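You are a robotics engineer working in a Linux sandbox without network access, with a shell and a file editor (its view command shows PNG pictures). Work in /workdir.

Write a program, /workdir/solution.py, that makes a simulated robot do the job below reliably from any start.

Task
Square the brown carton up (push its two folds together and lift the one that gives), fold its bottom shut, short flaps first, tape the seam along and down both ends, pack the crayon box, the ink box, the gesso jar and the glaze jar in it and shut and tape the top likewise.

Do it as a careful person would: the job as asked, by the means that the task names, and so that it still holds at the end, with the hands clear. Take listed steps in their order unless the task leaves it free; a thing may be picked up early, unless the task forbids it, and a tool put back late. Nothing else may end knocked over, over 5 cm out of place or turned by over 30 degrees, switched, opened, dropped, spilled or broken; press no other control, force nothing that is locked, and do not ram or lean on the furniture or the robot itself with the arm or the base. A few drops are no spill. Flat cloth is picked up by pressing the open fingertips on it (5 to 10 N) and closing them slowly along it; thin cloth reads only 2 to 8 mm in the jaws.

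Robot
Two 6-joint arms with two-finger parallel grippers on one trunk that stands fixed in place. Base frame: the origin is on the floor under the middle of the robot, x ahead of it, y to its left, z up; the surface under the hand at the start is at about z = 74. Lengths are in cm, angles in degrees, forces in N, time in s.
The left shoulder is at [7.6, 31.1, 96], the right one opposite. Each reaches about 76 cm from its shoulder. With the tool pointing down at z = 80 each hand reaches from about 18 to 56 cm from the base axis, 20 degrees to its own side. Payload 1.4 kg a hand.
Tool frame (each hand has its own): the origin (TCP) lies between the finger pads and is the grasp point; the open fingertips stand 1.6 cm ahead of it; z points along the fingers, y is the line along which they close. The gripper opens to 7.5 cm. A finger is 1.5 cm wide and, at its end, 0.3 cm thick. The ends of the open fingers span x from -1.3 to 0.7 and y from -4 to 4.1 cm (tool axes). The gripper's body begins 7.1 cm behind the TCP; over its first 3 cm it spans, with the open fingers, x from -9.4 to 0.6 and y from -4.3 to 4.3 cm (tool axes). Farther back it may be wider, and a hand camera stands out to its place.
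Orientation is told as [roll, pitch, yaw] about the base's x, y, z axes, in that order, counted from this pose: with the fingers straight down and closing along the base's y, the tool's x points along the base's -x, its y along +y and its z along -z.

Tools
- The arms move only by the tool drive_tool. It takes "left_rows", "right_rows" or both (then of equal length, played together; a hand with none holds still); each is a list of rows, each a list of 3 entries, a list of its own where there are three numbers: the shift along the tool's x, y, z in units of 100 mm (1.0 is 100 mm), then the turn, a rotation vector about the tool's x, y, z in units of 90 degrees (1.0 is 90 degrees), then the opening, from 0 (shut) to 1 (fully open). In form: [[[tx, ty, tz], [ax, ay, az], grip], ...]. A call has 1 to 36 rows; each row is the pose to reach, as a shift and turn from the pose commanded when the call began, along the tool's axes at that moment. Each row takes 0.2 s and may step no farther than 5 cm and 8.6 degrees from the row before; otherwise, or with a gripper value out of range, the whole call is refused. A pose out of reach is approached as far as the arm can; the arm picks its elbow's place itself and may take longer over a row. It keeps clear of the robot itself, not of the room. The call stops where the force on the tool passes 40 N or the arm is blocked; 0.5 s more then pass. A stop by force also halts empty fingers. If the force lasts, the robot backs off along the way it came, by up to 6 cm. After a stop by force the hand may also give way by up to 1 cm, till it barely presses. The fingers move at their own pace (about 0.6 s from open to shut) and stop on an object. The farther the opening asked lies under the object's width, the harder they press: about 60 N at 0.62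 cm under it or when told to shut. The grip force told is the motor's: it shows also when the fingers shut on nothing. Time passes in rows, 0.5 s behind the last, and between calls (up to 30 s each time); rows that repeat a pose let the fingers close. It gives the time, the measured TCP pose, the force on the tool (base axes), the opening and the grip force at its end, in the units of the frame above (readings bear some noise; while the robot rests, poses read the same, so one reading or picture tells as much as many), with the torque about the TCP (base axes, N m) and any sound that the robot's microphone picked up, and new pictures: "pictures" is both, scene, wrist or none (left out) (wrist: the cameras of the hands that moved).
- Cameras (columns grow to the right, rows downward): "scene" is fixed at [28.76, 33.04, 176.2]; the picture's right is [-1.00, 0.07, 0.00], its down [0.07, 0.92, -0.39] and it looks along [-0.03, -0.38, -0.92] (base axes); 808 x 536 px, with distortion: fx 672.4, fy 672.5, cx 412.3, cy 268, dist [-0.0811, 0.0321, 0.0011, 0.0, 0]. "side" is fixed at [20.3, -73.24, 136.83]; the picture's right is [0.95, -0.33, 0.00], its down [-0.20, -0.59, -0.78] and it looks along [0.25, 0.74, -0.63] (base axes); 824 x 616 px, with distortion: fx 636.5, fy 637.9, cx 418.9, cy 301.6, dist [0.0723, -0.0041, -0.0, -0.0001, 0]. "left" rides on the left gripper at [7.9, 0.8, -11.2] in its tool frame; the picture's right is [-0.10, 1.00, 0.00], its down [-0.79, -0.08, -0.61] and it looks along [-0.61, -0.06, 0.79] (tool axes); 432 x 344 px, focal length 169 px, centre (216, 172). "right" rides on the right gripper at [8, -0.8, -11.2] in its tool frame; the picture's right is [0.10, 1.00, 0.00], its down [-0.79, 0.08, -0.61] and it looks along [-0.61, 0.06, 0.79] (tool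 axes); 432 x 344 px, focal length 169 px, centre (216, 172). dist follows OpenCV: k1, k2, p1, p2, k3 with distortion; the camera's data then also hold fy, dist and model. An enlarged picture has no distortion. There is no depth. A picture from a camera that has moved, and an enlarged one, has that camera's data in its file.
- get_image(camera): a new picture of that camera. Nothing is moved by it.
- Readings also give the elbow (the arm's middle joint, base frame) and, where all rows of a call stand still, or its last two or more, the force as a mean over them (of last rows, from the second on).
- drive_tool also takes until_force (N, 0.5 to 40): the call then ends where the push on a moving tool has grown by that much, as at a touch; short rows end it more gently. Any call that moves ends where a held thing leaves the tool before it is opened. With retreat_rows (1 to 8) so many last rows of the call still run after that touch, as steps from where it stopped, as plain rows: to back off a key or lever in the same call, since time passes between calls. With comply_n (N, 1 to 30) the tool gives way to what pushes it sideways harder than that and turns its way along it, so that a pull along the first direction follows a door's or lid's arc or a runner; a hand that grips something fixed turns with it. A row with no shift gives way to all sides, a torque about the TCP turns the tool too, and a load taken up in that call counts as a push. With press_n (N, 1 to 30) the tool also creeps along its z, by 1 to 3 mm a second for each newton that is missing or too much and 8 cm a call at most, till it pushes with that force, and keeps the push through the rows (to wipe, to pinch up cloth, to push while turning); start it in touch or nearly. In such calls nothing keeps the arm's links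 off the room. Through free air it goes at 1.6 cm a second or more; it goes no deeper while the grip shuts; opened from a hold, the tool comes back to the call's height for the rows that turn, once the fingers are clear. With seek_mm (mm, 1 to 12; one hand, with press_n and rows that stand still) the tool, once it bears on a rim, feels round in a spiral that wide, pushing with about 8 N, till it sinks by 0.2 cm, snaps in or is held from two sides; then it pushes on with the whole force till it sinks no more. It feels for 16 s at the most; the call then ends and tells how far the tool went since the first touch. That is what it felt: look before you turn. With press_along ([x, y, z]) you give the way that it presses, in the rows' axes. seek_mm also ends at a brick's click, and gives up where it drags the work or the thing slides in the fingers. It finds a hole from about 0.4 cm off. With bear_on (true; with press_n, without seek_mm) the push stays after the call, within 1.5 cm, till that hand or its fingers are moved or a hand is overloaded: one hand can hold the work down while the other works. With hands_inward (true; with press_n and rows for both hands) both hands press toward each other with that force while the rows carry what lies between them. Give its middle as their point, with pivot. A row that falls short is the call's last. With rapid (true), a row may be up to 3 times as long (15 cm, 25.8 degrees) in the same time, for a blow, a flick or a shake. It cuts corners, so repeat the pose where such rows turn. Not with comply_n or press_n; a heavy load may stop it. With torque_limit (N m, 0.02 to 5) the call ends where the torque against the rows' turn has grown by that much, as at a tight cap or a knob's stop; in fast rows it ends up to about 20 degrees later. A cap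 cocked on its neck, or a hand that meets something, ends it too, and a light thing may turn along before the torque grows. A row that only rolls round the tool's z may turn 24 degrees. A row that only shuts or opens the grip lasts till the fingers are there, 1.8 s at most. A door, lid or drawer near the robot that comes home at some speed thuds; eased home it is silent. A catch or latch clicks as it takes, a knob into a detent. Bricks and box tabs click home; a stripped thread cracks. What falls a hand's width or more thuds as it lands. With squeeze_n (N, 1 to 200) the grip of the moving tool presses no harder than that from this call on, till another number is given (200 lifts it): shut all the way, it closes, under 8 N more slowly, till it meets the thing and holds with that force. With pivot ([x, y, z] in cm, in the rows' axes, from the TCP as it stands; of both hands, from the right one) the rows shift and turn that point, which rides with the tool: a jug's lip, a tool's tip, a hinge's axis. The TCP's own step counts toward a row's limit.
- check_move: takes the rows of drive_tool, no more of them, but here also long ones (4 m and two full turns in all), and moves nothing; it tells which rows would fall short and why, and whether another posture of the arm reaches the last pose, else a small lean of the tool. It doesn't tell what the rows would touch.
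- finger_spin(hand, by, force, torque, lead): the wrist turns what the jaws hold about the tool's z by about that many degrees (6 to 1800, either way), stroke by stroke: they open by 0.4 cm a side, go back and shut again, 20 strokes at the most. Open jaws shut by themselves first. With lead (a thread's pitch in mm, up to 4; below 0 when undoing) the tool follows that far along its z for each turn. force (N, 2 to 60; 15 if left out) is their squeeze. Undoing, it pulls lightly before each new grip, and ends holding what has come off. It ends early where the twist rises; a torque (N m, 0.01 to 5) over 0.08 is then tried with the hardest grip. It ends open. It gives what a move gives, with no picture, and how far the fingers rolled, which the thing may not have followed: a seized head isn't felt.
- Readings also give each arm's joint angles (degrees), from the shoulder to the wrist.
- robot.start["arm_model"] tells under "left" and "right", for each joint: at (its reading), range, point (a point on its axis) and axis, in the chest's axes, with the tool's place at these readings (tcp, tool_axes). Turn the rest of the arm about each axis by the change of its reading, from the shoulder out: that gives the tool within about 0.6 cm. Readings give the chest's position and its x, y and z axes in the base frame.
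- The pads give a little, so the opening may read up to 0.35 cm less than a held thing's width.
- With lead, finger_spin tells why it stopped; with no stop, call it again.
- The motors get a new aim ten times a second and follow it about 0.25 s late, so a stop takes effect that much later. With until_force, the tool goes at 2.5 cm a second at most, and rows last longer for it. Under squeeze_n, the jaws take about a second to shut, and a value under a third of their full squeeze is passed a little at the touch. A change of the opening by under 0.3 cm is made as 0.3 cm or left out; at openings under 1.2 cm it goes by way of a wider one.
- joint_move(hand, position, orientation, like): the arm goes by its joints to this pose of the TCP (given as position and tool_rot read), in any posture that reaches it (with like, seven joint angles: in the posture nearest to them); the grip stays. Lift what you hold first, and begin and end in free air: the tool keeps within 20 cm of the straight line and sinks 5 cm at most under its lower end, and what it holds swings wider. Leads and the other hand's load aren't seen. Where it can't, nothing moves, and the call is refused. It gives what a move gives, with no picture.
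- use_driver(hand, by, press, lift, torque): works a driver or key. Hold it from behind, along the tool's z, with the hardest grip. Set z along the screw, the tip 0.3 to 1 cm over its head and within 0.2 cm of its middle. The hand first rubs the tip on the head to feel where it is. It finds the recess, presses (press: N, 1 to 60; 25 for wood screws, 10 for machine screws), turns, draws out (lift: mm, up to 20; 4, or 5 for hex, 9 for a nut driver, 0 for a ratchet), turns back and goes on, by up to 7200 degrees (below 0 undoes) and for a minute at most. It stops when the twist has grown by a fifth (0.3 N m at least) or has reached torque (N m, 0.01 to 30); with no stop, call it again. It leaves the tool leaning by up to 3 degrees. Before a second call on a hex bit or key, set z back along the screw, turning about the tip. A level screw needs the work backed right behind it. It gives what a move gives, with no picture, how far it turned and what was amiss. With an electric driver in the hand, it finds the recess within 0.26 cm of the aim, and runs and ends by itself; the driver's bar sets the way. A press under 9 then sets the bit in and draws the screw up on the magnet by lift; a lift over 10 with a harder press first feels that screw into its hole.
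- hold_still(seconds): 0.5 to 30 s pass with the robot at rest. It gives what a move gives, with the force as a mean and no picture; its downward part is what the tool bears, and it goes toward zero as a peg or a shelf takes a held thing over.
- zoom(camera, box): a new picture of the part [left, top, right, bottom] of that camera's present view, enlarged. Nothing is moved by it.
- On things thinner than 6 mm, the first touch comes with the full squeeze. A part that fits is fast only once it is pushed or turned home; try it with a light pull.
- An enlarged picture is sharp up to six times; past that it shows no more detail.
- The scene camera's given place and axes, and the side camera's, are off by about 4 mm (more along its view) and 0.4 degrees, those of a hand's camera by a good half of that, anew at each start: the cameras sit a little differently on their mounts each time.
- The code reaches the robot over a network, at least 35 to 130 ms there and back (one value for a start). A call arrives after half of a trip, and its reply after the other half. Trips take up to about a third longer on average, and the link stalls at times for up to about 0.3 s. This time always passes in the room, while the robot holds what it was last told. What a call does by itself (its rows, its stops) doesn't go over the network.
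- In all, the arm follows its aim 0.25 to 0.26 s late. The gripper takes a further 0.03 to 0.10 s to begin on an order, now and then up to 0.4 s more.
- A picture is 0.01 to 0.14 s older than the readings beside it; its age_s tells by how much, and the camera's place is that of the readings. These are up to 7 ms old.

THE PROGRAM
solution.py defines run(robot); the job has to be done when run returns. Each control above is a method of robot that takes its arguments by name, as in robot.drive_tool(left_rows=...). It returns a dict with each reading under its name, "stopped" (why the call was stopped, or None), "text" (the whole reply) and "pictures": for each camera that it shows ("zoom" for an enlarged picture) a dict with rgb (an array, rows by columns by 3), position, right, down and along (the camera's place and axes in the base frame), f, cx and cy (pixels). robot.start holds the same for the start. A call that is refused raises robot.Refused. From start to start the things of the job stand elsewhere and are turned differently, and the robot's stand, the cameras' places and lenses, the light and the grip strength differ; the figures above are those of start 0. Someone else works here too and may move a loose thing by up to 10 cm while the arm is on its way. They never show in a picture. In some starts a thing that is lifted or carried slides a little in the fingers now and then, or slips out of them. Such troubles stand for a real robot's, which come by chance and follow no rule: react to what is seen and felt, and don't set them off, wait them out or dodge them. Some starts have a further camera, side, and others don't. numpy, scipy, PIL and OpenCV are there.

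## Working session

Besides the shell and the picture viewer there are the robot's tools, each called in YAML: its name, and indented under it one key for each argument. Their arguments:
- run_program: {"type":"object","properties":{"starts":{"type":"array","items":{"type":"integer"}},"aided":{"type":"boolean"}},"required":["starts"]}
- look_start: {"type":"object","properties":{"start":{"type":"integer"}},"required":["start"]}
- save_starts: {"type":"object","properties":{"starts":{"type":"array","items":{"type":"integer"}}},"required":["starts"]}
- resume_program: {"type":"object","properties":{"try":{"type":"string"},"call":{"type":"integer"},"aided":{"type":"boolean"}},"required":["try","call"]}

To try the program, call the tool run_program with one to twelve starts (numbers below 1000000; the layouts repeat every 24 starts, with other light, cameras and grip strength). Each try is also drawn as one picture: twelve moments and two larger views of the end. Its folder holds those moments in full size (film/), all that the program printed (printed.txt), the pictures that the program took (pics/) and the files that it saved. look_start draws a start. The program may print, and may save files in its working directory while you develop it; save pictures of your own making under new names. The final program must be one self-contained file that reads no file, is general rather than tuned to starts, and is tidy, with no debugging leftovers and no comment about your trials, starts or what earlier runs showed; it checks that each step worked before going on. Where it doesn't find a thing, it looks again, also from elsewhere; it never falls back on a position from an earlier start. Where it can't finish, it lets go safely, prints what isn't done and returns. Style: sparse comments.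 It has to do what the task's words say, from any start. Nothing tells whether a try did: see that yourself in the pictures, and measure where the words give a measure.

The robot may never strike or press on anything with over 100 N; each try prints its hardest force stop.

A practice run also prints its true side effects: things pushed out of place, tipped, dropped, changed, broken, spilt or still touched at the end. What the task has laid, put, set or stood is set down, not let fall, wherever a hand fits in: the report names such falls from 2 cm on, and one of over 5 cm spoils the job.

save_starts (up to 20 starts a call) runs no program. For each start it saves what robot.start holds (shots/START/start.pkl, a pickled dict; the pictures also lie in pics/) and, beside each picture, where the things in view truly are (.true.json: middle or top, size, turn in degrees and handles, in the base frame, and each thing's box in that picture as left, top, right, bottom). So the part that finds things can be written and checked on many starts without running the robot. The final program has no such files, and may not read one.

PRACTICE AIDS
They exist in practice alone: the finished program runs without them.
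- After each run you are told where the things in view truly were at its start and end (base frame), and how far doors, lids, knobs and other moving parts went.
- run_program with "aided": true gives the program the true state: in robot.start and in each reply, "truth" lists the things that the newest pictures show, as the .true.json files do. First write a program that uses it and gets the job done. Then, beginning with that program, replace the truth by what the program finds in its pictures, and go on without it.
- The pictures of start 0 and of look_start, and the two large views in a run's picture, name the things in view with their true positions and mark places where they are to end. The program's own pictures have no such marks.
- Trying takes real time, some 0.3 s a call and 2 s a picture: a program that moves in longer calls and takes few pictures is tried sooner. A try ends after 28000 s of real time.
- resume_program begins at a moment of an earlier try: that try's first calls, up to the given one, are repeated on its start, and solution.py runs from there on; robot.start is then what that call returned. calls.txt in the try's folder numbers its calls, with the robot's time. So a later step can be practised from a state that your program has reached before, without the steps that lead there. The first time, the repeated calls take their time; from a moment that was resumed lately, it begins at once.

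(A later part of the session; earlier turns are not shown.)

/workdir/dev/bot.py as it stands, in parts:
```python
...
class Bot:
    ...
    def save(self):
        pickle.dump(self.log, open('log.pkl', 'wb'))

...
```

run_program:
  starts: [619,615]
  aided: true

```text
start 619: the program ran to its end; ended at 1006 s after 413 calls; force stops 0; side effects: none; picture: runs/095_start619/film.png
truly, at the start (base frame, cm): brown carton middle [42.1, -18.9, 74.2], turned -69.0 degrees; crayon box middle [40.7, 8.4, 75.2], turned -151.0 degrees; brown carton inside top [37.9, -20.6, 82.3], turned -69.0 degrees; ink box middle [60.3, -0.8, 75.8], turned -171.0 degrees; gesso jar middle [41.1, -0.5, 76.0], turned -92.0 degrees; glaze jar middle [54.1, 6.4, 76.0], turned -4.0 degrees; brown carton left bottom flap middle [32.8, -19.3, 74.8], turned to 0.0 degrees (shut 90.0, open 0.0); brown carton front bottom flap middle [33.6, -22.3, 74.2], turned to 0.0 degrees (shut 90.0, open 0.0); brown carton left wall middle [41.0, -16.1, 74.8], turned to 2.0 degrees (shut 90.0, open 0.0); brown carton back bottom flap middle [39.3, -37.2, 75.1], turned to 0.0 degrees (shut 90.0, open 0.0); brown carton back wall middle [47.9, -33.9, 75.1], turned to 178.0 degrees (shut 90.0, open 0.0); brown carton right bottom flap middle [40.8, -39.8, 74.5], turned to -0.0 degrees (shut 90.0, open 0.0); brown carton left top flap middle [49.1, -13.0, 74.8], turned to 0.0 degrees (shut 90.0, open 0.0); brown carton front top flap middle [50.6, -15.6, 74.2], turned to 0.0 degrees (shut 90.0, open 0.0); brown carton right wall middle [49.0, -36.7, 74.5], turned to 2.0 degrees (shut 90.0, open 0.0); brown carton back top flap middle [56.4, -30.5, 75.1], turned to 0.0 degrees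 (shut 90.0, open 0.0)
truly, at the end (base frame, cm): brown carton middle [50.0, -21.7, 79.2], turned -80.0 degrees; crayon box middle [44.8, -17.6, 75.9], turned -86.0 degrees; brown carton inside top [42.0, -23.0, 74.8], turned -80.0 degrees; ink box middle [38.4, -17.9, 76.5], turned -79.0 degrees; gesso jar middle [46.1, -26.2, 76.7], turned -169.0 degrees; glaze jar middle [40.2, -29.8, 76.7], turned -105.0 degrees; brown carton back top flap middle [33.9, -24.5, 88.4], turned to 0.7 degrees (shut 90.0, open 0.0); brown carton left top flap middle [40.7, -15.8, 85.4], turned to 67.9 degrees (shut 90.0, open 0.0); brown carton right top flap middle [43.2, -30.3, 85.3], turned to 70.4 degrees (shut 90.0, open 0.0); brown carton front top flap middle [50.0, -21.7, 88.4], turned to -0.1 degrees (shut 90.0, open 0.0); brown carton left wall middle [40.1, -12.0, 79.2], turned to 89.7 degrees (shut 90.0, open 0.0); brown carton back wall middle [33.9, -24.5, 79.2], turned to 90.3 degrees (shut 90.0, open 0.0); brown carton right wall middle [43.8, -34.1, 79.2], turned to 89.7 degrees (shut 90.0, open 0.0); brown carton left bottom flap middle [40.8, -16.1, 74.5], turned to 89.7 degrees (shut 90.0, open 0.0); brown carton back bottom flap middle [37.9, -23.8, 74.2], turned to 90.0 degrees (shut 90.0, open 0.0); brown carton right bottom flap middle [43.1, -30.1, 74.5], turned to 89.7 degrees (shut 90.0, open 0.0)
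truly, parts that move: brown carton left bottom flap turns from 90 (shut) to 0 (open) degrees: 0 at the start, 0 to 115.3 on the way, 89.7 at the end; brown carton front bottom flap turns from 90 (shut) to 0 (open) degrees: 0 at the start, -1.9 to 90.3 on the way, 90 at the end; brown carton left wall turns from 90 (shut) to 0 (open) degrees: 2 at the start, 2 to 135 on the way, 89.7 at the end; brown carton back bottom flap turns from 90 (shut) to 0 (open) degrees: 0 at the start, -1.5 to 90.3 on the way, 90 at the end; brown carton back wall turns from 90 (shut) to 0 (open) degrees: 178 at the start, 45 to 178 on the way, 90.3 at the end; brown carton right bottom flap turns from 90 (shut) to 0 (open) degrees: -0 at the start, -0 to 124.5 on the way, 89.7 at the end; brown carton left top flap turns from 90 (shut) to 0 (open) degrees: 0 at the start, -1.5 to 113.9 on the way, 67.9 at the end; brown carton front top flap turns from 90 (shut) to 0 (open) degrees: 0 at the start, -0.5 to 1.7 on the way, -0.1 at the end
ok 413 1005 1316

start 615: the program ran to its end; ended at 910 s after 401 calls; force stops 0; side effects: none; picture: runs/095_start615/film.png
truly, at the start (base frame, cm): crayon box middle [43.5, 17.5, 75.2], turned -87.0 degrees; brown carton inside top [39.5, -3.5, 82.3], turned -90.0 degrees; ink box middle [55.8, 24.6, 75.8], turned -10.0 degrees; gesso jar middle [31.4, 11.0, 76.0], turned -83.0 degrees; glaze jar middle [34.5, 22.0, 76.0], turned -90.0 degrees; brown carton back bottom flap middle [34.9, -19.5, 75.1], turned to 0.0 degrees (shut 90.0, open 0.0); brown carton front bottom flap middle [34.9, -3.5, 74.2], turned to 0.0 degrees (shut 90.0, open 0.0); brown carton left bottom flap middle [35.3, -0.5, 74.8], turned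 to 0.0 degrees (shut 90.0, open 0.0); brown carton right bottom flap middle [35.2, -22.5, 74.5], turned to -0.0 degrees (shut 90.0, open 0.0); brown carton back wall middle [44.0, -19.5, 75.1], turned to 178.0 degrees (shut 90.0, open 0.0); brown carton left wall middle [44.0, -0.5, 74.8], turned to 2.0 degrees (shut 90.0, open 0.0); brown carton right wall middle [44.0, -22.5, 74.5], turned to 2.0 degrees (shut 90.0, open 0.0); brown carton back top flap middle [53.1, -19.5, 75.1], turned to 0.0 degrees (shut 90.0, open 0.0); brown carton front top flap middle [53.1, -3.5, 74.2], turned to 0.0 degrees (shut 90.0, open 0.0); brown carton left top flap middle [52.7, -0.5, 74.8], turned to 0.0 degrees (shut 90.0, open 0.0); brown carton right top flap middle [52.7, -22.5, 74.5], turned to -0.0 degrees (shut 90.0, open 0.0)
truly, at the end (base frame, cm): brown carton middle [51.9, -16.8, 79.2], turned -78.0 degrees; crayon box middle [46.1, -13.1, 75.9], turned -78.0 degrees; brown carton inside top [43.9, -18.5, 74.8], turned -78.0 degrees; ink box middle [40.0, -13.5, 76.5], turned 103.0 degrees; gesso jar middle [48.0, -21.7, 76.7], turned 167.0 degrees; glaze jar middle [42.4, -25.6, 76.7], turned 150.0 degrees; brown carton back top flap middle [35.9, -20.3, 88.4], turned to 0.2 degrees (shut 90.0, open 0.0); brown carton left top flap middle [42.4, -11.3, 85.4], turned to 69.1 degrees (shut 90.0, open 0.0); brown carton right top flap middle [45.5, -25.7, 85.4], turned to 69.2 degrees (shut 90.0, open 0.0); brown carton front top flap middle [51.9, -16.8, 88.4], turned to -0.6 degrees (shut 90.0, open 0.0); brown carton left wall middle [41.5, -7.6, 79.2], turned to 89.7 degrees (shut 90.0, open 0.0); brown carton back wall middle [35.9, -20.3, 79.2], turned to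 90.3 degrees (shut 90.0, open 0.0); brown carton right wall middle [46.3, -29.5, 79.2], turned to 89.7 degrees (shut 90.0, open 0.0); brown carton left bottom flap middle [42.4, -11.6, 74.5], turned to 89.7 degrees (shut 90.0, open 0.0); brown carton back bottom flap middle [39.9, -19.4, 74.2], turned to 90.0 degrees (shut 90.0, open 0.0); red tape gun middle [42.9, -39.7, 76.9], turned 33.0 degrees
truly, parts that move: brown carton back bottom flap turns from 90 (shut) to 0 (open) degrees: 0 at the start, -1.5 to 90.3 on the way, 90 at the end; brown carton front bottom flap turns from 90 (shut) to 0 (open) degrees: 0 at the start, -1.9 to 90.3 on the way, 90 at the end; brown carton left bottom flap turns from 90 (shut) to 0 (open) degrees: 0 at the start, 0 to 116.1 on the way, 89.7 at the end; brown carton right bottom flap turns from 90 (shut) to 0 (open) degrees: -0 at the start, -0 to 122.1 on the way, 89.7 at the end; brown carton back wall turns from 90 (shut) to 0 (open) degrees: 178 at the start, 45 to 178 on the way, 90.3 at the end; brown carton left wall turns from 90 (shut) to 0 (open) degrees: 2 at the start, 2 to 135 on the way, 89.7 at the end; brown carton right wall turns from 90 (shut) to 0 (open) degrees: 2 at the start, 2 to 135 on the way, 89.7 at the end; brown carton back top flap turns from 90 (shut) to 0 (open) degrees: 0 at the start, -1.3 to 2.7 on the way, 0.2 at the end
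ok 401 909 1216
```

```bash
cd /workdir; sed -n '92,112p;404,424p' runs/094_start619/calls.txt | awk '{printf "%s:%s:%s ", $1,$2,substr($4,1,5)}'; echo; cat runs/094_start619/pics/459_zoom.json | head -c 600; echo; python3 - <<'E'
import glob,json,os
from PIL import Image, ImageDraw
fs=sorted(glob.glob('/workdir/runs/094_start619/pics/*_zoom.png'))
print([os.path.basename(f)[:3] for f in fs][:40])
sel=[f for f in fs if int(os.path.basename(f)[:3]) in (439,441,442,456,459,460,461,472,473,474,477,478,479)]
calls=[l.split()[0] for l in open('/workdir/runs/094_start619/calls.txt') if 'zoom' in l]
print(len(calls),len(fs)); m=dict(zip(fs,calls)); print([(os.path.basename(f)[:3],m[f]) for f in fs[-45:]])
E
```

```text
92:238.2:zoom 93:238.3:zoom 94:238.5:zoom 95:246.4:drive 96:247.7:drive 97:249.1:drive 98:250.4:drive 99:251.7:drive 100:254.7:drive 101:255.6:joint 102:257.5:drive 103:258.4:joint 104:258.7:zoom 105:258.8:zoom 106:259.0:zoom 107:265.2:drive 108:266.4:drive 109:266.6:zoom 110:266.8:zoom 111:266.9:zoom 112:270.2:drive 404:937.3:drive 405:938.6:drive 406:943.3:drive 407:948.4:drive 408:954.5:drive 409:954.7:zoom 410:961.0:drive 411:964.3:drive 412:964.4:zoom 413:964.6:zoom 414:964.8:zoom 415:971.8:drive 416:973.0:drive 417:974.3:drive 418:975.4:drive 419:976.9:drive 420:979.9:drive 421:980.9:joint 422:983.0:drive 423:983.8:joint 424:984.0:zoom 
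{"position": [63.51, -18.05, 169.94], "right": [0.1559, 0.9878, 0.0], "down": [0.9459, -0.1493, -0.288], "along": [-0.2844, 0.0449, -0.9576], "f": 961.8, "cx": 496.6, "cy": 207.8, "age_s": 0.026}
['062', '066', '067', '068', '091', '092', '093', '097', '098', '099', '109', '110', '111', '115', '116', '117', '128', '129', '130', '134', '135', '136', '139', '140', '141', '144', '145', '146', '154', '155', '156', '159', '160', '161', '165', '166', '167', '185', '186', '187']
141 141
[('408', '363'), ('409', '364'), ('423', '377'), ('424', '378'), ('425', '379'), ('428', '382'), ('429', '383'), ('439', '393'), ('441', '395'), ('442', '396'), ('456', '409'), ('459', '412'), ('460', '413'), ('461', '414'), ('472', '424'), ('473', '425'), ('474', '426'), ('477', '429'), ('478', '430'), ('479', '431'), ('490', '442'), ('491', '443'), ('492', '444'), ('496', '447'), ('497', '448'), ('498', '449'), ('506', '457'), ('507', '458'), ('508', '459'), ('511', '462'), ('512', '463'), ('513', '464'), ('523', '474'), ('524', '475'), ('525', '476'), ('529', '479'), ('530', '480'), ('531', '481'), ('541', '491'), ('542', '492'), ('543', '493'), ('546', '496'), ('547', '497'), ('558', '507'), ('559', '508')]
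```

```bash
cd /workdir; python3 - <<'E'
from PIL import Image, ImageDraw
W=Image.new('RGB',(1650,1260))
for i,n in enumerate((459,460,461,472,473,474,97,98,99)):
    im=Image.open(f'/workdir/runs/094_start619/pics/{n:03d}_zoom.png').convert('RGB').resize((550,420)); ImageDraw.Draw(im).text((3,3),str(n),fill=(255,255,0)); W.paste(im,(550*(i%3),420*(i//3)))
W.save('/workdir/tmp/ov.png')
E
```

```text
(no output)
```

View /workdir/tmp/ov.png

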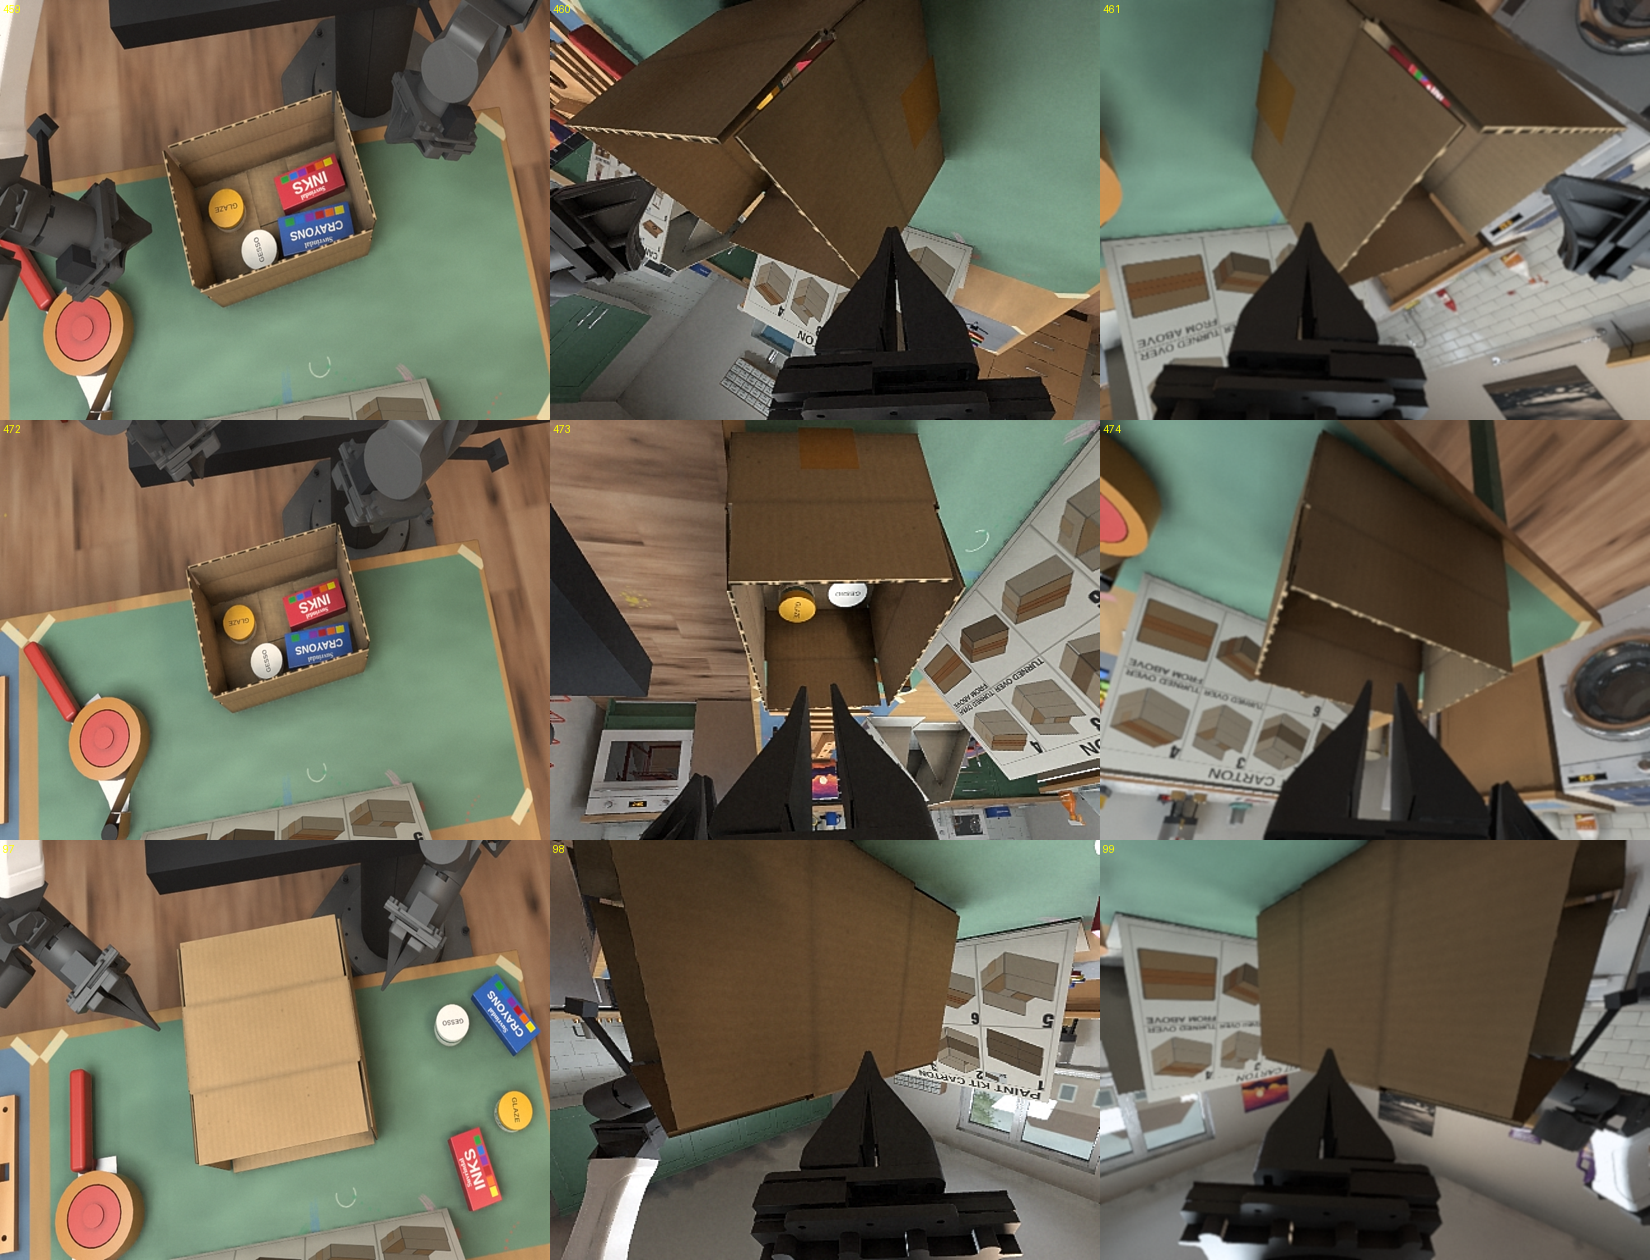

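```bash
cd /workdir; ls; ls runs | tail -30; sed -n 1,200p src/g_fold.py
```

```text
__pycache__
dev
pics
runs
shots
solution.py
src
start0
tmp
089_start509
090_start505
091_start600
091_start601
091_start602
091_start603
091_start604
091_start605
091_start606
091_start607
091_start608
091_start609
091_start610
091_start611
092_start608
093_start611
094_start612
094_start613
094_start614
094_start615
094_start616
094_start617
094_start618
094_start619
094_start620
094_start621
094_start622
094_start623
095_start615
095_start619


# ---------------------------------------------------------------- squaring, turning and folding

# The corner of the shut fingertips that leads when a hand leans outward.
LEAD = {side: np.array([0.6, -0.3 * sign, 1.6]) for side, sign in SIGN.items()}
TIP_CORNER = 0.28
# Card springs back less the longer it has been held bent.
CREASE = 8.0
# Where the carton is best placed for each kind of work, and at what yaws.
FOLDING, TAPING, PACKING = ((44, -18), (0, 8)), ((41, -16), (45, 50, 40, 35)), ((39, -21), (10, 15, 20))
note = lambda *a: None


class Folder(Bench):
    fold_trim, taped = 0.3, False

    def push(self, side, T, force, point):
        return self.rig.arm[side].pushing(T, (force, point))

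    def square(self):
        """Squeezes the two folds together, follows the right one up and bends it well past square."""
        rig, carton = self.rig, self.carton
        first, error = (2.0 if carton.x[4] < 7 else carton.x[4]), dict.fromkeys(SIGN, 0.0)
        left_fold = lambda: level(np.r_[carton.x[:2], self.table], carton.x[2]) @ pose((LENGTH + WIDTH * cos(first)) / 2 * EY)

        def fold(side, corner):
            if side == 'left':
                return np.array([0, np.interp(corner, [10, 90], [0, 0.3]), np.interp(corner, [70, 105], [0.42, 0.55])])
            wall = WIDTH - np.interp(corner, [20, 60], [0, 0.4])
            return np.array([0, -LENGTH - wall * cos(corner), BOARD + wall * sin(corner) + self.fold_trim])

        def finger(side, W, corner, out, up, stance):
            along, lean, pitch = stance
            lean += np.interp(corner, [70, 105], [0, 42 - lean]) * (side == 'left')
            p = fold(side, corner) + [along, SIGN[side] * out, up + error[side]]
            return W @ pose(p, rot(EX, -SIGN[side] * lean)) @ tool(ZERO, pitch=pitch, point=LEAD[side])

        def choose_stance():
            blocks, places = self.neighbours(carton), ((first, 1, 0), (first, 1, 8), (75, 0, 0))
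            room = lambda stance: min(self.merit(side, [finger(side, left_fold(), *place, stance) for place in places], blocks) for side in SIGN)
            return choose([(along, lean, pitch) for lean in (28, 22) for pitch in (23, 35) for along in (0, -2, 2, -4, 4)],
                          room, 0.3, 'take the folds')

        def squeezing(W, corner, most=16.0):
            diagonal = fold('left', corner) - fold('right', corner)
            moment = min(12 + corner, 70)
            force = min(most, moment * norm(diagonal) / (LENGTH * WIDTH * sin(corner))) * unit(diagonal)
            if corner > 100:
                way = unit(unit(diagonal) + np.interp(corner, [100, 125], [0, 1]) * (np.array([0, 0.3, -1]) - unit(diagonal)))
                force = way * moment / WIDTH / (way @ [0, sin(corner), cos(corner)])
            forces = {'left': -force[1] * EY, 'right': force}
            return {side: self.push(side, finger(side, W, corner, 0, 0, stance), W[:3, :3] @ forces[side], LEAD[side]) for side in SIGN}

        def tip(side):
            return at(inv(W) @ rig.tcp(side), LEAD[side]) - error[side] * EZ

        rig.grip = dict.fromkeys(SIGN, 0.0)
        self.hover(carton, lambda: {side: finger(side, left_fold(), first, 1, 8, choose_stance()) for side in SIGN})
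        W, stance = left_fold(), choose_stance()
        beside = lambda out, up: {side: finger(side, W, first, out, up, stance) for side in SIGN}
        rig.glide(beside(1, 3), beside(1, 0.8), cm=1.5)
        low = [side for side in SIGN if fold(side, first)[2] < 2]
        for depth in (0.3, 0.1):
            sunk = {side: finger(side, W, first, 1, TIP_CORNER - depth - fold(side, first)[2], stance) for side in low}
            rig.glide({side: self.push(side, sunk[side], -3 * EZ, LEAD[side]) for side in low}, cm=0.4, rest=1)
            error.update({side: error[side] + tip(side)[2] - TIP_CORNER for side in low})
            note('touch', error, rig.now['left_contact_force'], rig.now['right_contact_force'])
        rig.glide(beside(1, 0.5))
        trims = rig.settle(beside(0.6, 0), LEAD)
        note('settled', tip('left'), tip('right'), trims)
        rig.glide({side: moved(T, trims[side]) for side, T in beside(-0.8, 0).items()}, cm=0.3, rest=1)
        note('touching', tip('left'), tip('right'))
        W = W @ pose(EY * np.mean([tip(side)[1] - fold(side, first)[1] for side in SIGN]))
        half = max(first, 45)
        corners = [first] + [a for a in (3, 4, 5, 6, 7, 8.5, 10, 13, 16, 20, 24, 28, 32, 36, 40, 45) if a > first]
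        opening = [squeezing(W, first, 4)] + [squeezing(W, a, min(16, 9 + a)) for a in corners]
        rig.glide(*opening, cm=0.7, rest=1)
        slack = norm(tip('left') - tip('right')) - norm(fold('left', half) - fold('right', half))
        note('slack', slack)
        if not -4.5 < slack < 1.4:
            rig.glide(*(opening[::-2] if slack > 0 else []), beside(1.5, 0.5), cm=1)
            self.fold_trim += 0.2 if slack > 0 else -0.25
            raise Trouble('the carton did not give' if slack > 0 else 'a fingertip slipped off its fold')
        x, y, _ = self.spots(True)[0]
        goal = level([x, min(y + LENGTH / 2, W[1, 3] - 5 * (first < 45)), self.table])
        carton.x[:5] = x, goal[1, 3] - LENGTH / 2, 0, self.table, 90
        rig.glide(*[squeezing(moved(blend(W, goal, s), 0.6 * EZ), half) for s in np.linspace(0, 1, 8)], cm=1, deg=3)
        rig.glide(*[squeezing(goal, a) for a in np.linspace(half, 105, 24)], cm=1, rest=1)
        rig.glide(*[{'left': finger('left', goal, 105, out, up, stance)} for out, up in ((0.5, 0.3), (5, 5), (10, 9))], cm=1.5)
        rig.glide(*[{'right': squeezing(goal, a)['right']} for a in np.linspace(105, 135, 14)], cm=1)
        rig.wait(CREASE)
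        back = [blend(finger('right', goal, a, 0, 0, stance), squeezing(goal, a)['right'], (a - 85) / 75) for a in np.linspace(135, 85, 16)]
        rig.glide(*[{'right': T} for T in back + [finger('right', goal, 75, 2, 2, stance)]], cm=1.2)

    def turn(self, goals, tipping):
        """Takes the carton between two fingertips to one of the goals (x, y, yaw), if told so tipping it away from the robot."""
        rig, carton = self.rig, self.carton
        outline = at(inv(carton.frame()), carton.shape().edges)
        balance = (cos(carton.x[5:]).mean() - cos(carton.lower).mean()) * 1.25 * EZ
        hold = balance if not tipping else balance - 4.2 * carton.frame()[:3, :3].T @ rot(EZ, carton.x[2]) @ EX
        squeeze, blocks = 7 if tipping or self.taped else 5, self.neighbours(carton)
        # Set askew, the fingertips are nearer on a turned carton, and keep an untaped one from folding flat again.
        askew = 0.06 * carton.x[2] * (not tipping) if self.taped else 0.2 * carton.lying + 0.03 * (90 - carton.x[4])
        inward, walls = unit([askew * self.taped, LENGTH / 2, 0]), [Touched(carton.shape())]

        def hand(side, goal, stance, s, out, lift, force=0.0):
            (pitch, last_pitch), lean, swing = stance
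            x, y, yaw = carton.x[:3] + s * (goal - carton.x[:3])
            R = rot(EZ, yaw) @ rot(EY, 90 * s * tipping) @ rot(EZ, -carton.x[2]) @ carton.frame()[:3, :3]
            K, sign = pose([x, y, self.table - (outline @ R[2]).min() + lift], R), SIGN[side]
            p = hold + sign * np.array([askew, LENGTH / 2 + BOARD + out, 0])
            T = tool(at(K, p), yaw * (1 - swing), pitch + s * (last_pitch - pitch), -sign * lean, sign * 12, LEAD[side])
            return self.push(side, T, -sign * force * R @ inward, LEAD[side])

        def stance(side, goal):
            pitches = [(62, -5), (62, 5), (55, 5), (70, 15), (62, 20), (62, 30)] if tipping else [(30, 30), (45, 45), (15, 15), (45, 20), (20, 45)]
            places = [(0, 4, 4), (0, 3, 0), (1, 3, 0)] + [(s, 0, 0.7, squeeze) for s in np.linspace(0, 1, 5)]
            room = lambda stance: min(self.merit(side, [hand(side, goal, stance, *place) for place in places], blocks),
                                      self.merit(side, [hand(side, goal, stance, 0, 1.4, 0)], walls))
            return best(product(pitches, (40, 33, 48), (0, 0.4) if tipping else (0, 0.4, 0.6, 0.85)), room, 0.7)

        rig.grip = dict.fromkeys(SIGN, 0.0)
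        goal = choose(goals[:24:2], lambda goal: min(stance(side, goal)[0] for side in SIGN), 0.7, 'take the carton')
        self.hover(carton, lambda: {side: hand(side, goal, stance(side, goal)[1], 0, 4, 4) for side in SIGN})
        stances = {side: stance(side, goal)[1] for side in SIGN}
        note('stances', goal, *stances.values())
        hands = lambda *where: {side: hand(side, goal, stances[side], *where) for side in SIGN}
        rig.glide(hands(0, 2.5, 0), cm=1.5)
        rig.glide(hands(0, 0, 0), hands(0, 0, 0, squeeze), cm=0.6, rest=1)
        if abs(norm(np.subtract(*[at(rig.tcp(side), LEAD[side]) for side in SIGN])) - LENGTH) > 2.2:
            raise Trouble('the fingertips missed the carton')
        way = [hands(s, 0, min(0.7, 7 * s) * tipping, squeeze) for s in np.linspace(0, 1, 17)[1:]]
        end = [hands(1, 0, -0.2, squeeze), hands(1, 0, 0), hands(1, 3, 0)]
        carton.x[:3] = goal
        if tipping:
            carton.tip_over()
        rig.glide(*way, cm=1.2, deg=4)
        rig.glide(*end[:2], cm=0.5)
        rig.glide(*end[2:], cm=1)

    def make_room(self, room, place, least):
        """Moves the carton until it stands square and has enough room(spot)."""
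        for _ in range(3):
            here = room(self.carton.x[:3]) if abs(self.carton.x[4] - 90) < 9 else -np.inf
            spots = self.ranked(room, *place) if here < least else []
            if not spots or room(spots[0]) < here + 0.5:
                return
            note('make room', here, spots[0], room(spots[0]))
            self.turn(spots, False)
            self.inspect()

    def fold_short_flaps(self):
        """Bends both short flaps in at once, so that the carton stays put, and far enough for them to stay there."""
        rig, carton = self.rig, self.carton
        self.make_room(self.folding_room(self.neighbours(carton)), FOLDING, 0.2)
        first, last, rest = min(carton.x[5 + flap] for flap in SHORT), 122, 70

        def finger(side, stance, angle, off=0.0, up=0.0, force=0.0):
            sign, rim = SIGN[side], carton.rim()
            pitch, lean, across = stance
            lean += np.interp(angle, [-40, 0, 120], [30, 15, 0])
            along, normal = np.array([0, -sign * sin(angle), cos(angle)]), np.array([0, sign * cos(angle), sin(angle)])
            point = TIP + 0.6 * max(sin(angle), 0) * EX
            p = [across, sign * LENGTH / 2, up - BOARD] + 6.3 * along + (BOARD + off) * normal
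            return self.push(side, rim @ tool(p, 0, pitch, -sign * lean, point=point), -force * rim[:3, :3] @ normal, point)

        def stance(side):
            blocks = self.neighbours(carton)
            shapes = {a: blocks + [Touched(carton.bent(SHORT, a))] for a in np.linspace(0, last, 4)}
            room = lambda stance: min(self.merit(side, [finger(side, stance, first, 4), finger(side, stance, rest - 20, 0, 6)], blocks),
                                      *(self.merit(side, [finger(side, stance, a)], shapes[a]) for a in shapes))
            return choose(product((30, 22, 38, 46), (17, 25, 33), (1, 2.5, -0.5)), room, 0.4, 'bend the short flaps')

        rig.grip = dict.fromkeys(SIGN, 0.0)
        self.hover(carton, lambda: {side: finger(side, stance(side), first, 4) for side in SIGN})
        stances = {side: stance(side) for side in SIGN}
        note('stances', *stances.values())
        fingers = lambda *where: {side: finger(side, stances[side], *where) for side in SIGN}
        sweep = [fingers(a, 0, 0, min(0.04 * (a - first), 3)) for a in np.arange(last, first, -8)[::-1]]
        rig.glide(fingers(first, 4), *sweep, cm=1.2)
        rig.wait(CREASE)
        rig.glide(*[fingers(a) for a in np.linspace(last, rest - 20, 5)[1:]], fingers(rest - 20, 0, 6), cm=1.5)
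        carton.x[[5 + flap for flap in SHORT]] = rest

    def flap_pinch(self, rim, flap, tilt, angle, out=0.0):
        """The left hand round the left end of a long flap."""
        sign = 1 if flap == FAR else -1
        F = rim @ pose([sign * (WIDTH - BOARD) / 2, 0, 0], rot(EY, -sign * angle))
        return F @ pose([0, 9 + out, 5.5], rot(EX, tilt) @ axes(-EY, -EZ)) @ pose(-TIP)

    def flap_tilt(self, rim, flap, blocks, first=0.0):
        """The room that the best tilt of that hand leaves, and the tilt."""
        places = (first, 6), (first, 0), (42, 6), (60, 0), (78, 0)
        room = lambda tilt: self.merit('left', [self.flap_pinch(rim, flap, tilt, *place) for place in places], blocks, 0.5)
        return best((20, 24, 28) if flap == FAR else (10, 20, 28, 35), room, 1)

    def folding_room(self, blocks):
        return lambda spot: min(self.flap_tilt(self.carton.rim(spot), flap, blocks, min(self.carton.x[5 + flap], 0))[0] for flap in LONG)
```

```bash
cd /workdir; cat src/k_job.py
```

```text
# ---------------------------------------------------------------- the job

class Job(Packer):
    def insist(self, act):
        """Repeats an action that does no harm when done again, until it runs through."""
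        for _ in range(2):
            try:
                return act()
            except Trouble as trouble:
                print(f'Once more: {trouble}.')
                self.withdraw()
        return act()

    def achieve(self, act, done, tries=4):
        """Repeats an action until a look shows that it has worked."""
        for _ in range(tries):
            try:
                act()
            except Trouble as trouble:
                print(f'Trying again: {trouble}.')
                self.insist(self.recover)
            if self.insist(done):
                return
        raise Trouble('it did not work in several tries')

    def square_up(self):
        def done():
            self.inspect(corner=True)
            return abs(self.carton.x[4] - 90) < 8
        self.achieve(self.square, done)

    def straighten(self):
        def done():
            self.inspect()
            return abs(self.carton.x[2]) < 15
        self.achieve(lambda: self.turn(self.spots(self.carton.lying), False), done)

    def tip(self, spots=None):
        carton, before = self.carton, deepcopy(self.carton)

        def act():
            if abs(carton.x[2]) > 15:
                self.straighten()
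            before.x = carton.x.copy()
            self.turn(spots() if spots else self.spots(not carton.lying), True)

        def done():
            views = self.look_round(carton.shape().middle, 30)
            for guess in (carton, before):
                guess.x = guess.fit(views, 11, 60)[0]
            note('tip', carton.shape().explains(views), before.shape().explains(views))
            if before.shape().explains(views) > carton.shape().explains(views):
                carton.x, carton.lying, carton.lower = before.x.copy(), before.lying, before.lower
            self.see(carton, 2, views)
            return carton.lying != before.lying
        self.achieve(act, done)

    def stand_up(self):
        self.tip(self.packing_spots)

    def short_flaps(self):
        def done():
            self.inspect(SHORT)
            return min(self.carton.x[5 + flap] for flap in SHORT) > 50
        self.achieve(self.fold_short_flaps, done)

    def near_flap(self):
        def done():
            self.inspect(LONG)
            return self.carton.x[5 + NEAR] > 33
        self.achieve(lambda: self.fold_long_flap(NEAR), done)

    def far_flap(self):
        def done():
            self.inspect(LONG)
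            return self.carton.x[5 + FAR] > 33
        self.achieve(lambda: self.fold_long_flap(FAR, self.taping_spot), done)

    def seal(self):
        self.achieve(self.tape, self.seam_taped, 8)
        self.taped = True

    def pack_next(self):
        count = len(self.loose)
        self.achieve(lambda: self.pack(self.loose[0]), lambda: len(self.loose) < count, 8)

    def return_gun(self):
        def done():
            self.see(self.gun)
            shift, turn = apart(self.gun.frame(), self.gun.frame(self.gun_home))
            return shift < 2 and turn < 10
        self.achieve(lambda: self.slide_gun(lambda: self.gun_home), done)
        self.park(*SIGN)

    def give_up(self):
        for tidy in (self.recover, self.return_gun if self.gun_home is not None else lambda: self.park(*SIGN)):
            try:
                tidy()
            except (Trouble, self.rig.robot.Refused) as trouble:
                print(f'While letting go: {trouble}.')


STEPS = [('find the things', Job.survey), ('square the carton up', Job.square_up), ('turn its bottom up', Job.tip),
         ('fold the short bottom flaps', Job.short_flaps), ('fold the near bottom flap', Job.near_flap), ('fold the far bottom flap', Job.far_flap),
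         ('tape the bottom', Job.seal), ('set the carton straight', Job.straighten), ('lay it on its side', Job.tip), ('stand it up', Job.stand_up),
         *[(f'pack the {name}', Job.pack_next) for name in SLOTS],
         ('fold the short top flaps', Job.short_flaps), ('fold the near top flap', Job.near_flap), ('fold the far top flap', Job.far_flap),
         ('tape the top', Job.seal), ('put the tape gun back', Job.return_gun)]


def run(robot):
    job = Job(robot)
    for count, (_, step) in enumerate(STEPS):
        try:
            step(job)
        except (Trouble, robot.Refused) as trouble:
            print(f'Giving up: {trouble}. Not done: {", ".join(what for what, _ in STEPS[count:])}.')
            return job.give_up()
    print('The carton is packed and taped.')
```

```bash
cd /workdir; cp tmp/final_094.py solution.py; cat runs/094_start619/printed.txt; sed -n '400,430p' runs/094_start619/calls.txt | cut -c1-300; ls runs/094_start619 runs/094_start619/film; cat dev/ends.py
```

```text
Trying again: a move was cut short: stopped in row 20 (right hand): the force on the tool passed its limit at 45 N (the readings are from after the stop); the commanded pose is now the measured one.
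Trying again: a move was cut short: stopped in row 15 (right hand): the force on the tool passed its limit at 44 N (the readings are from after the stop); the commanded pose is now the measured one.
Trying again: a move was cut short: stopped in row 16 (right hand): the force on the tool passed its limit at 43 N (the readings are from after the stop); the commanded pose is now the measured one.
Trying again: a move was cut short: stopped in row 15 (right hand): the force on the tool passed its limit at 44 N (the readings are from after the stop); the commanded pose is now the measured one.
Trying again: a move was cut short: stopped in row 14 (right hand): the force on the tool passed its limit at 46 N (the readings are from after the stop); the commanded pose is now the measured one.
Giving up: it did not work in several tries. Not done: fold the short top flaps, fold the near top flap, fold the far top flap, tape the top, put the tape gun back.
400 930.5 s drive_tool
401 932.7 s drive_tool
402 934.6 s drive_tool
403 936.2 s drive_tool
404 937.3 s drive_tool
405 938.6 s drive_tool
406 943.3 s drive_tool
407 948.4 s drive_tool
408 954.5 s drive_tool
409 954.7 s zoom
410 961.0 s drive_tool
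411 964.3 s drive_tool
412 964.4 s zoom
413 964.6 s zoom
414 964.8 s zoom
415 971.8 s drive_tool
416 973.0 s drive_tool
417 974.3 s drive_tool
418 975.4 s drive_tool
419 976.9 s drive_tool
420 979.9 s drive_tool
421 980.9 s joint_move
422 983.0 s drive_tool
423 983.8 s joint_move
424 984.0 s zoom
425 984.2 s zoom
426 984.3 s zoom
427 994.4 s drive_tool
428 997.5 s drive_tool
429 997.7 s zoom
430 997.9 s zoom
runs/094_start619:
calls.txt
film
film.png
pics
printed.txt
solution.py

runs/094_start619/film:
00_0s.png
01_39s.png
02_65s.png
03_121s.png
04_200s.png
05_265s.png
06_378s.png
07_474s.png
08_665s.png
09_925s.png
10_1030s.png
11_1153s.png
import sys, glob, json, numpy as np
from PIL import Image, ImageDraw
runs=sorted(glob.glob(f'runs/{sys.argv[1]}_start*'))
W,H=215,172
im=Image.new('RGB',(W*6,H*((len(runs)+1)//2)))
for i,r in enumerate(runs):
    fs=sorted(glob.glob(r+'/pics/*_zoom.json'))
    js=[json.load(open(f)) for f in fs]
    k=[n for n,j in enumerate(js) if j['position'][2]>103 and j['position'][2]<125 and j['along'][1]<-0.6 and j['position'][1]>0]
    if not k: continue
    k=k[-1]
    for c,f in enumerate(fs[k:k+3]):
        a=Image.open(f.replace('.json','.png')).convert('RGB').rotate(180); a.thumbnail((W,H))
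        p=(((i%2)*3+c)*W,(i//2)*H); im.paste(a,p); ImageDraw.Draw(im).text((p[0]+2,p[1]+2),r.split('start')[1],fill='yellow')
im.save('tmp/ends.png')
```

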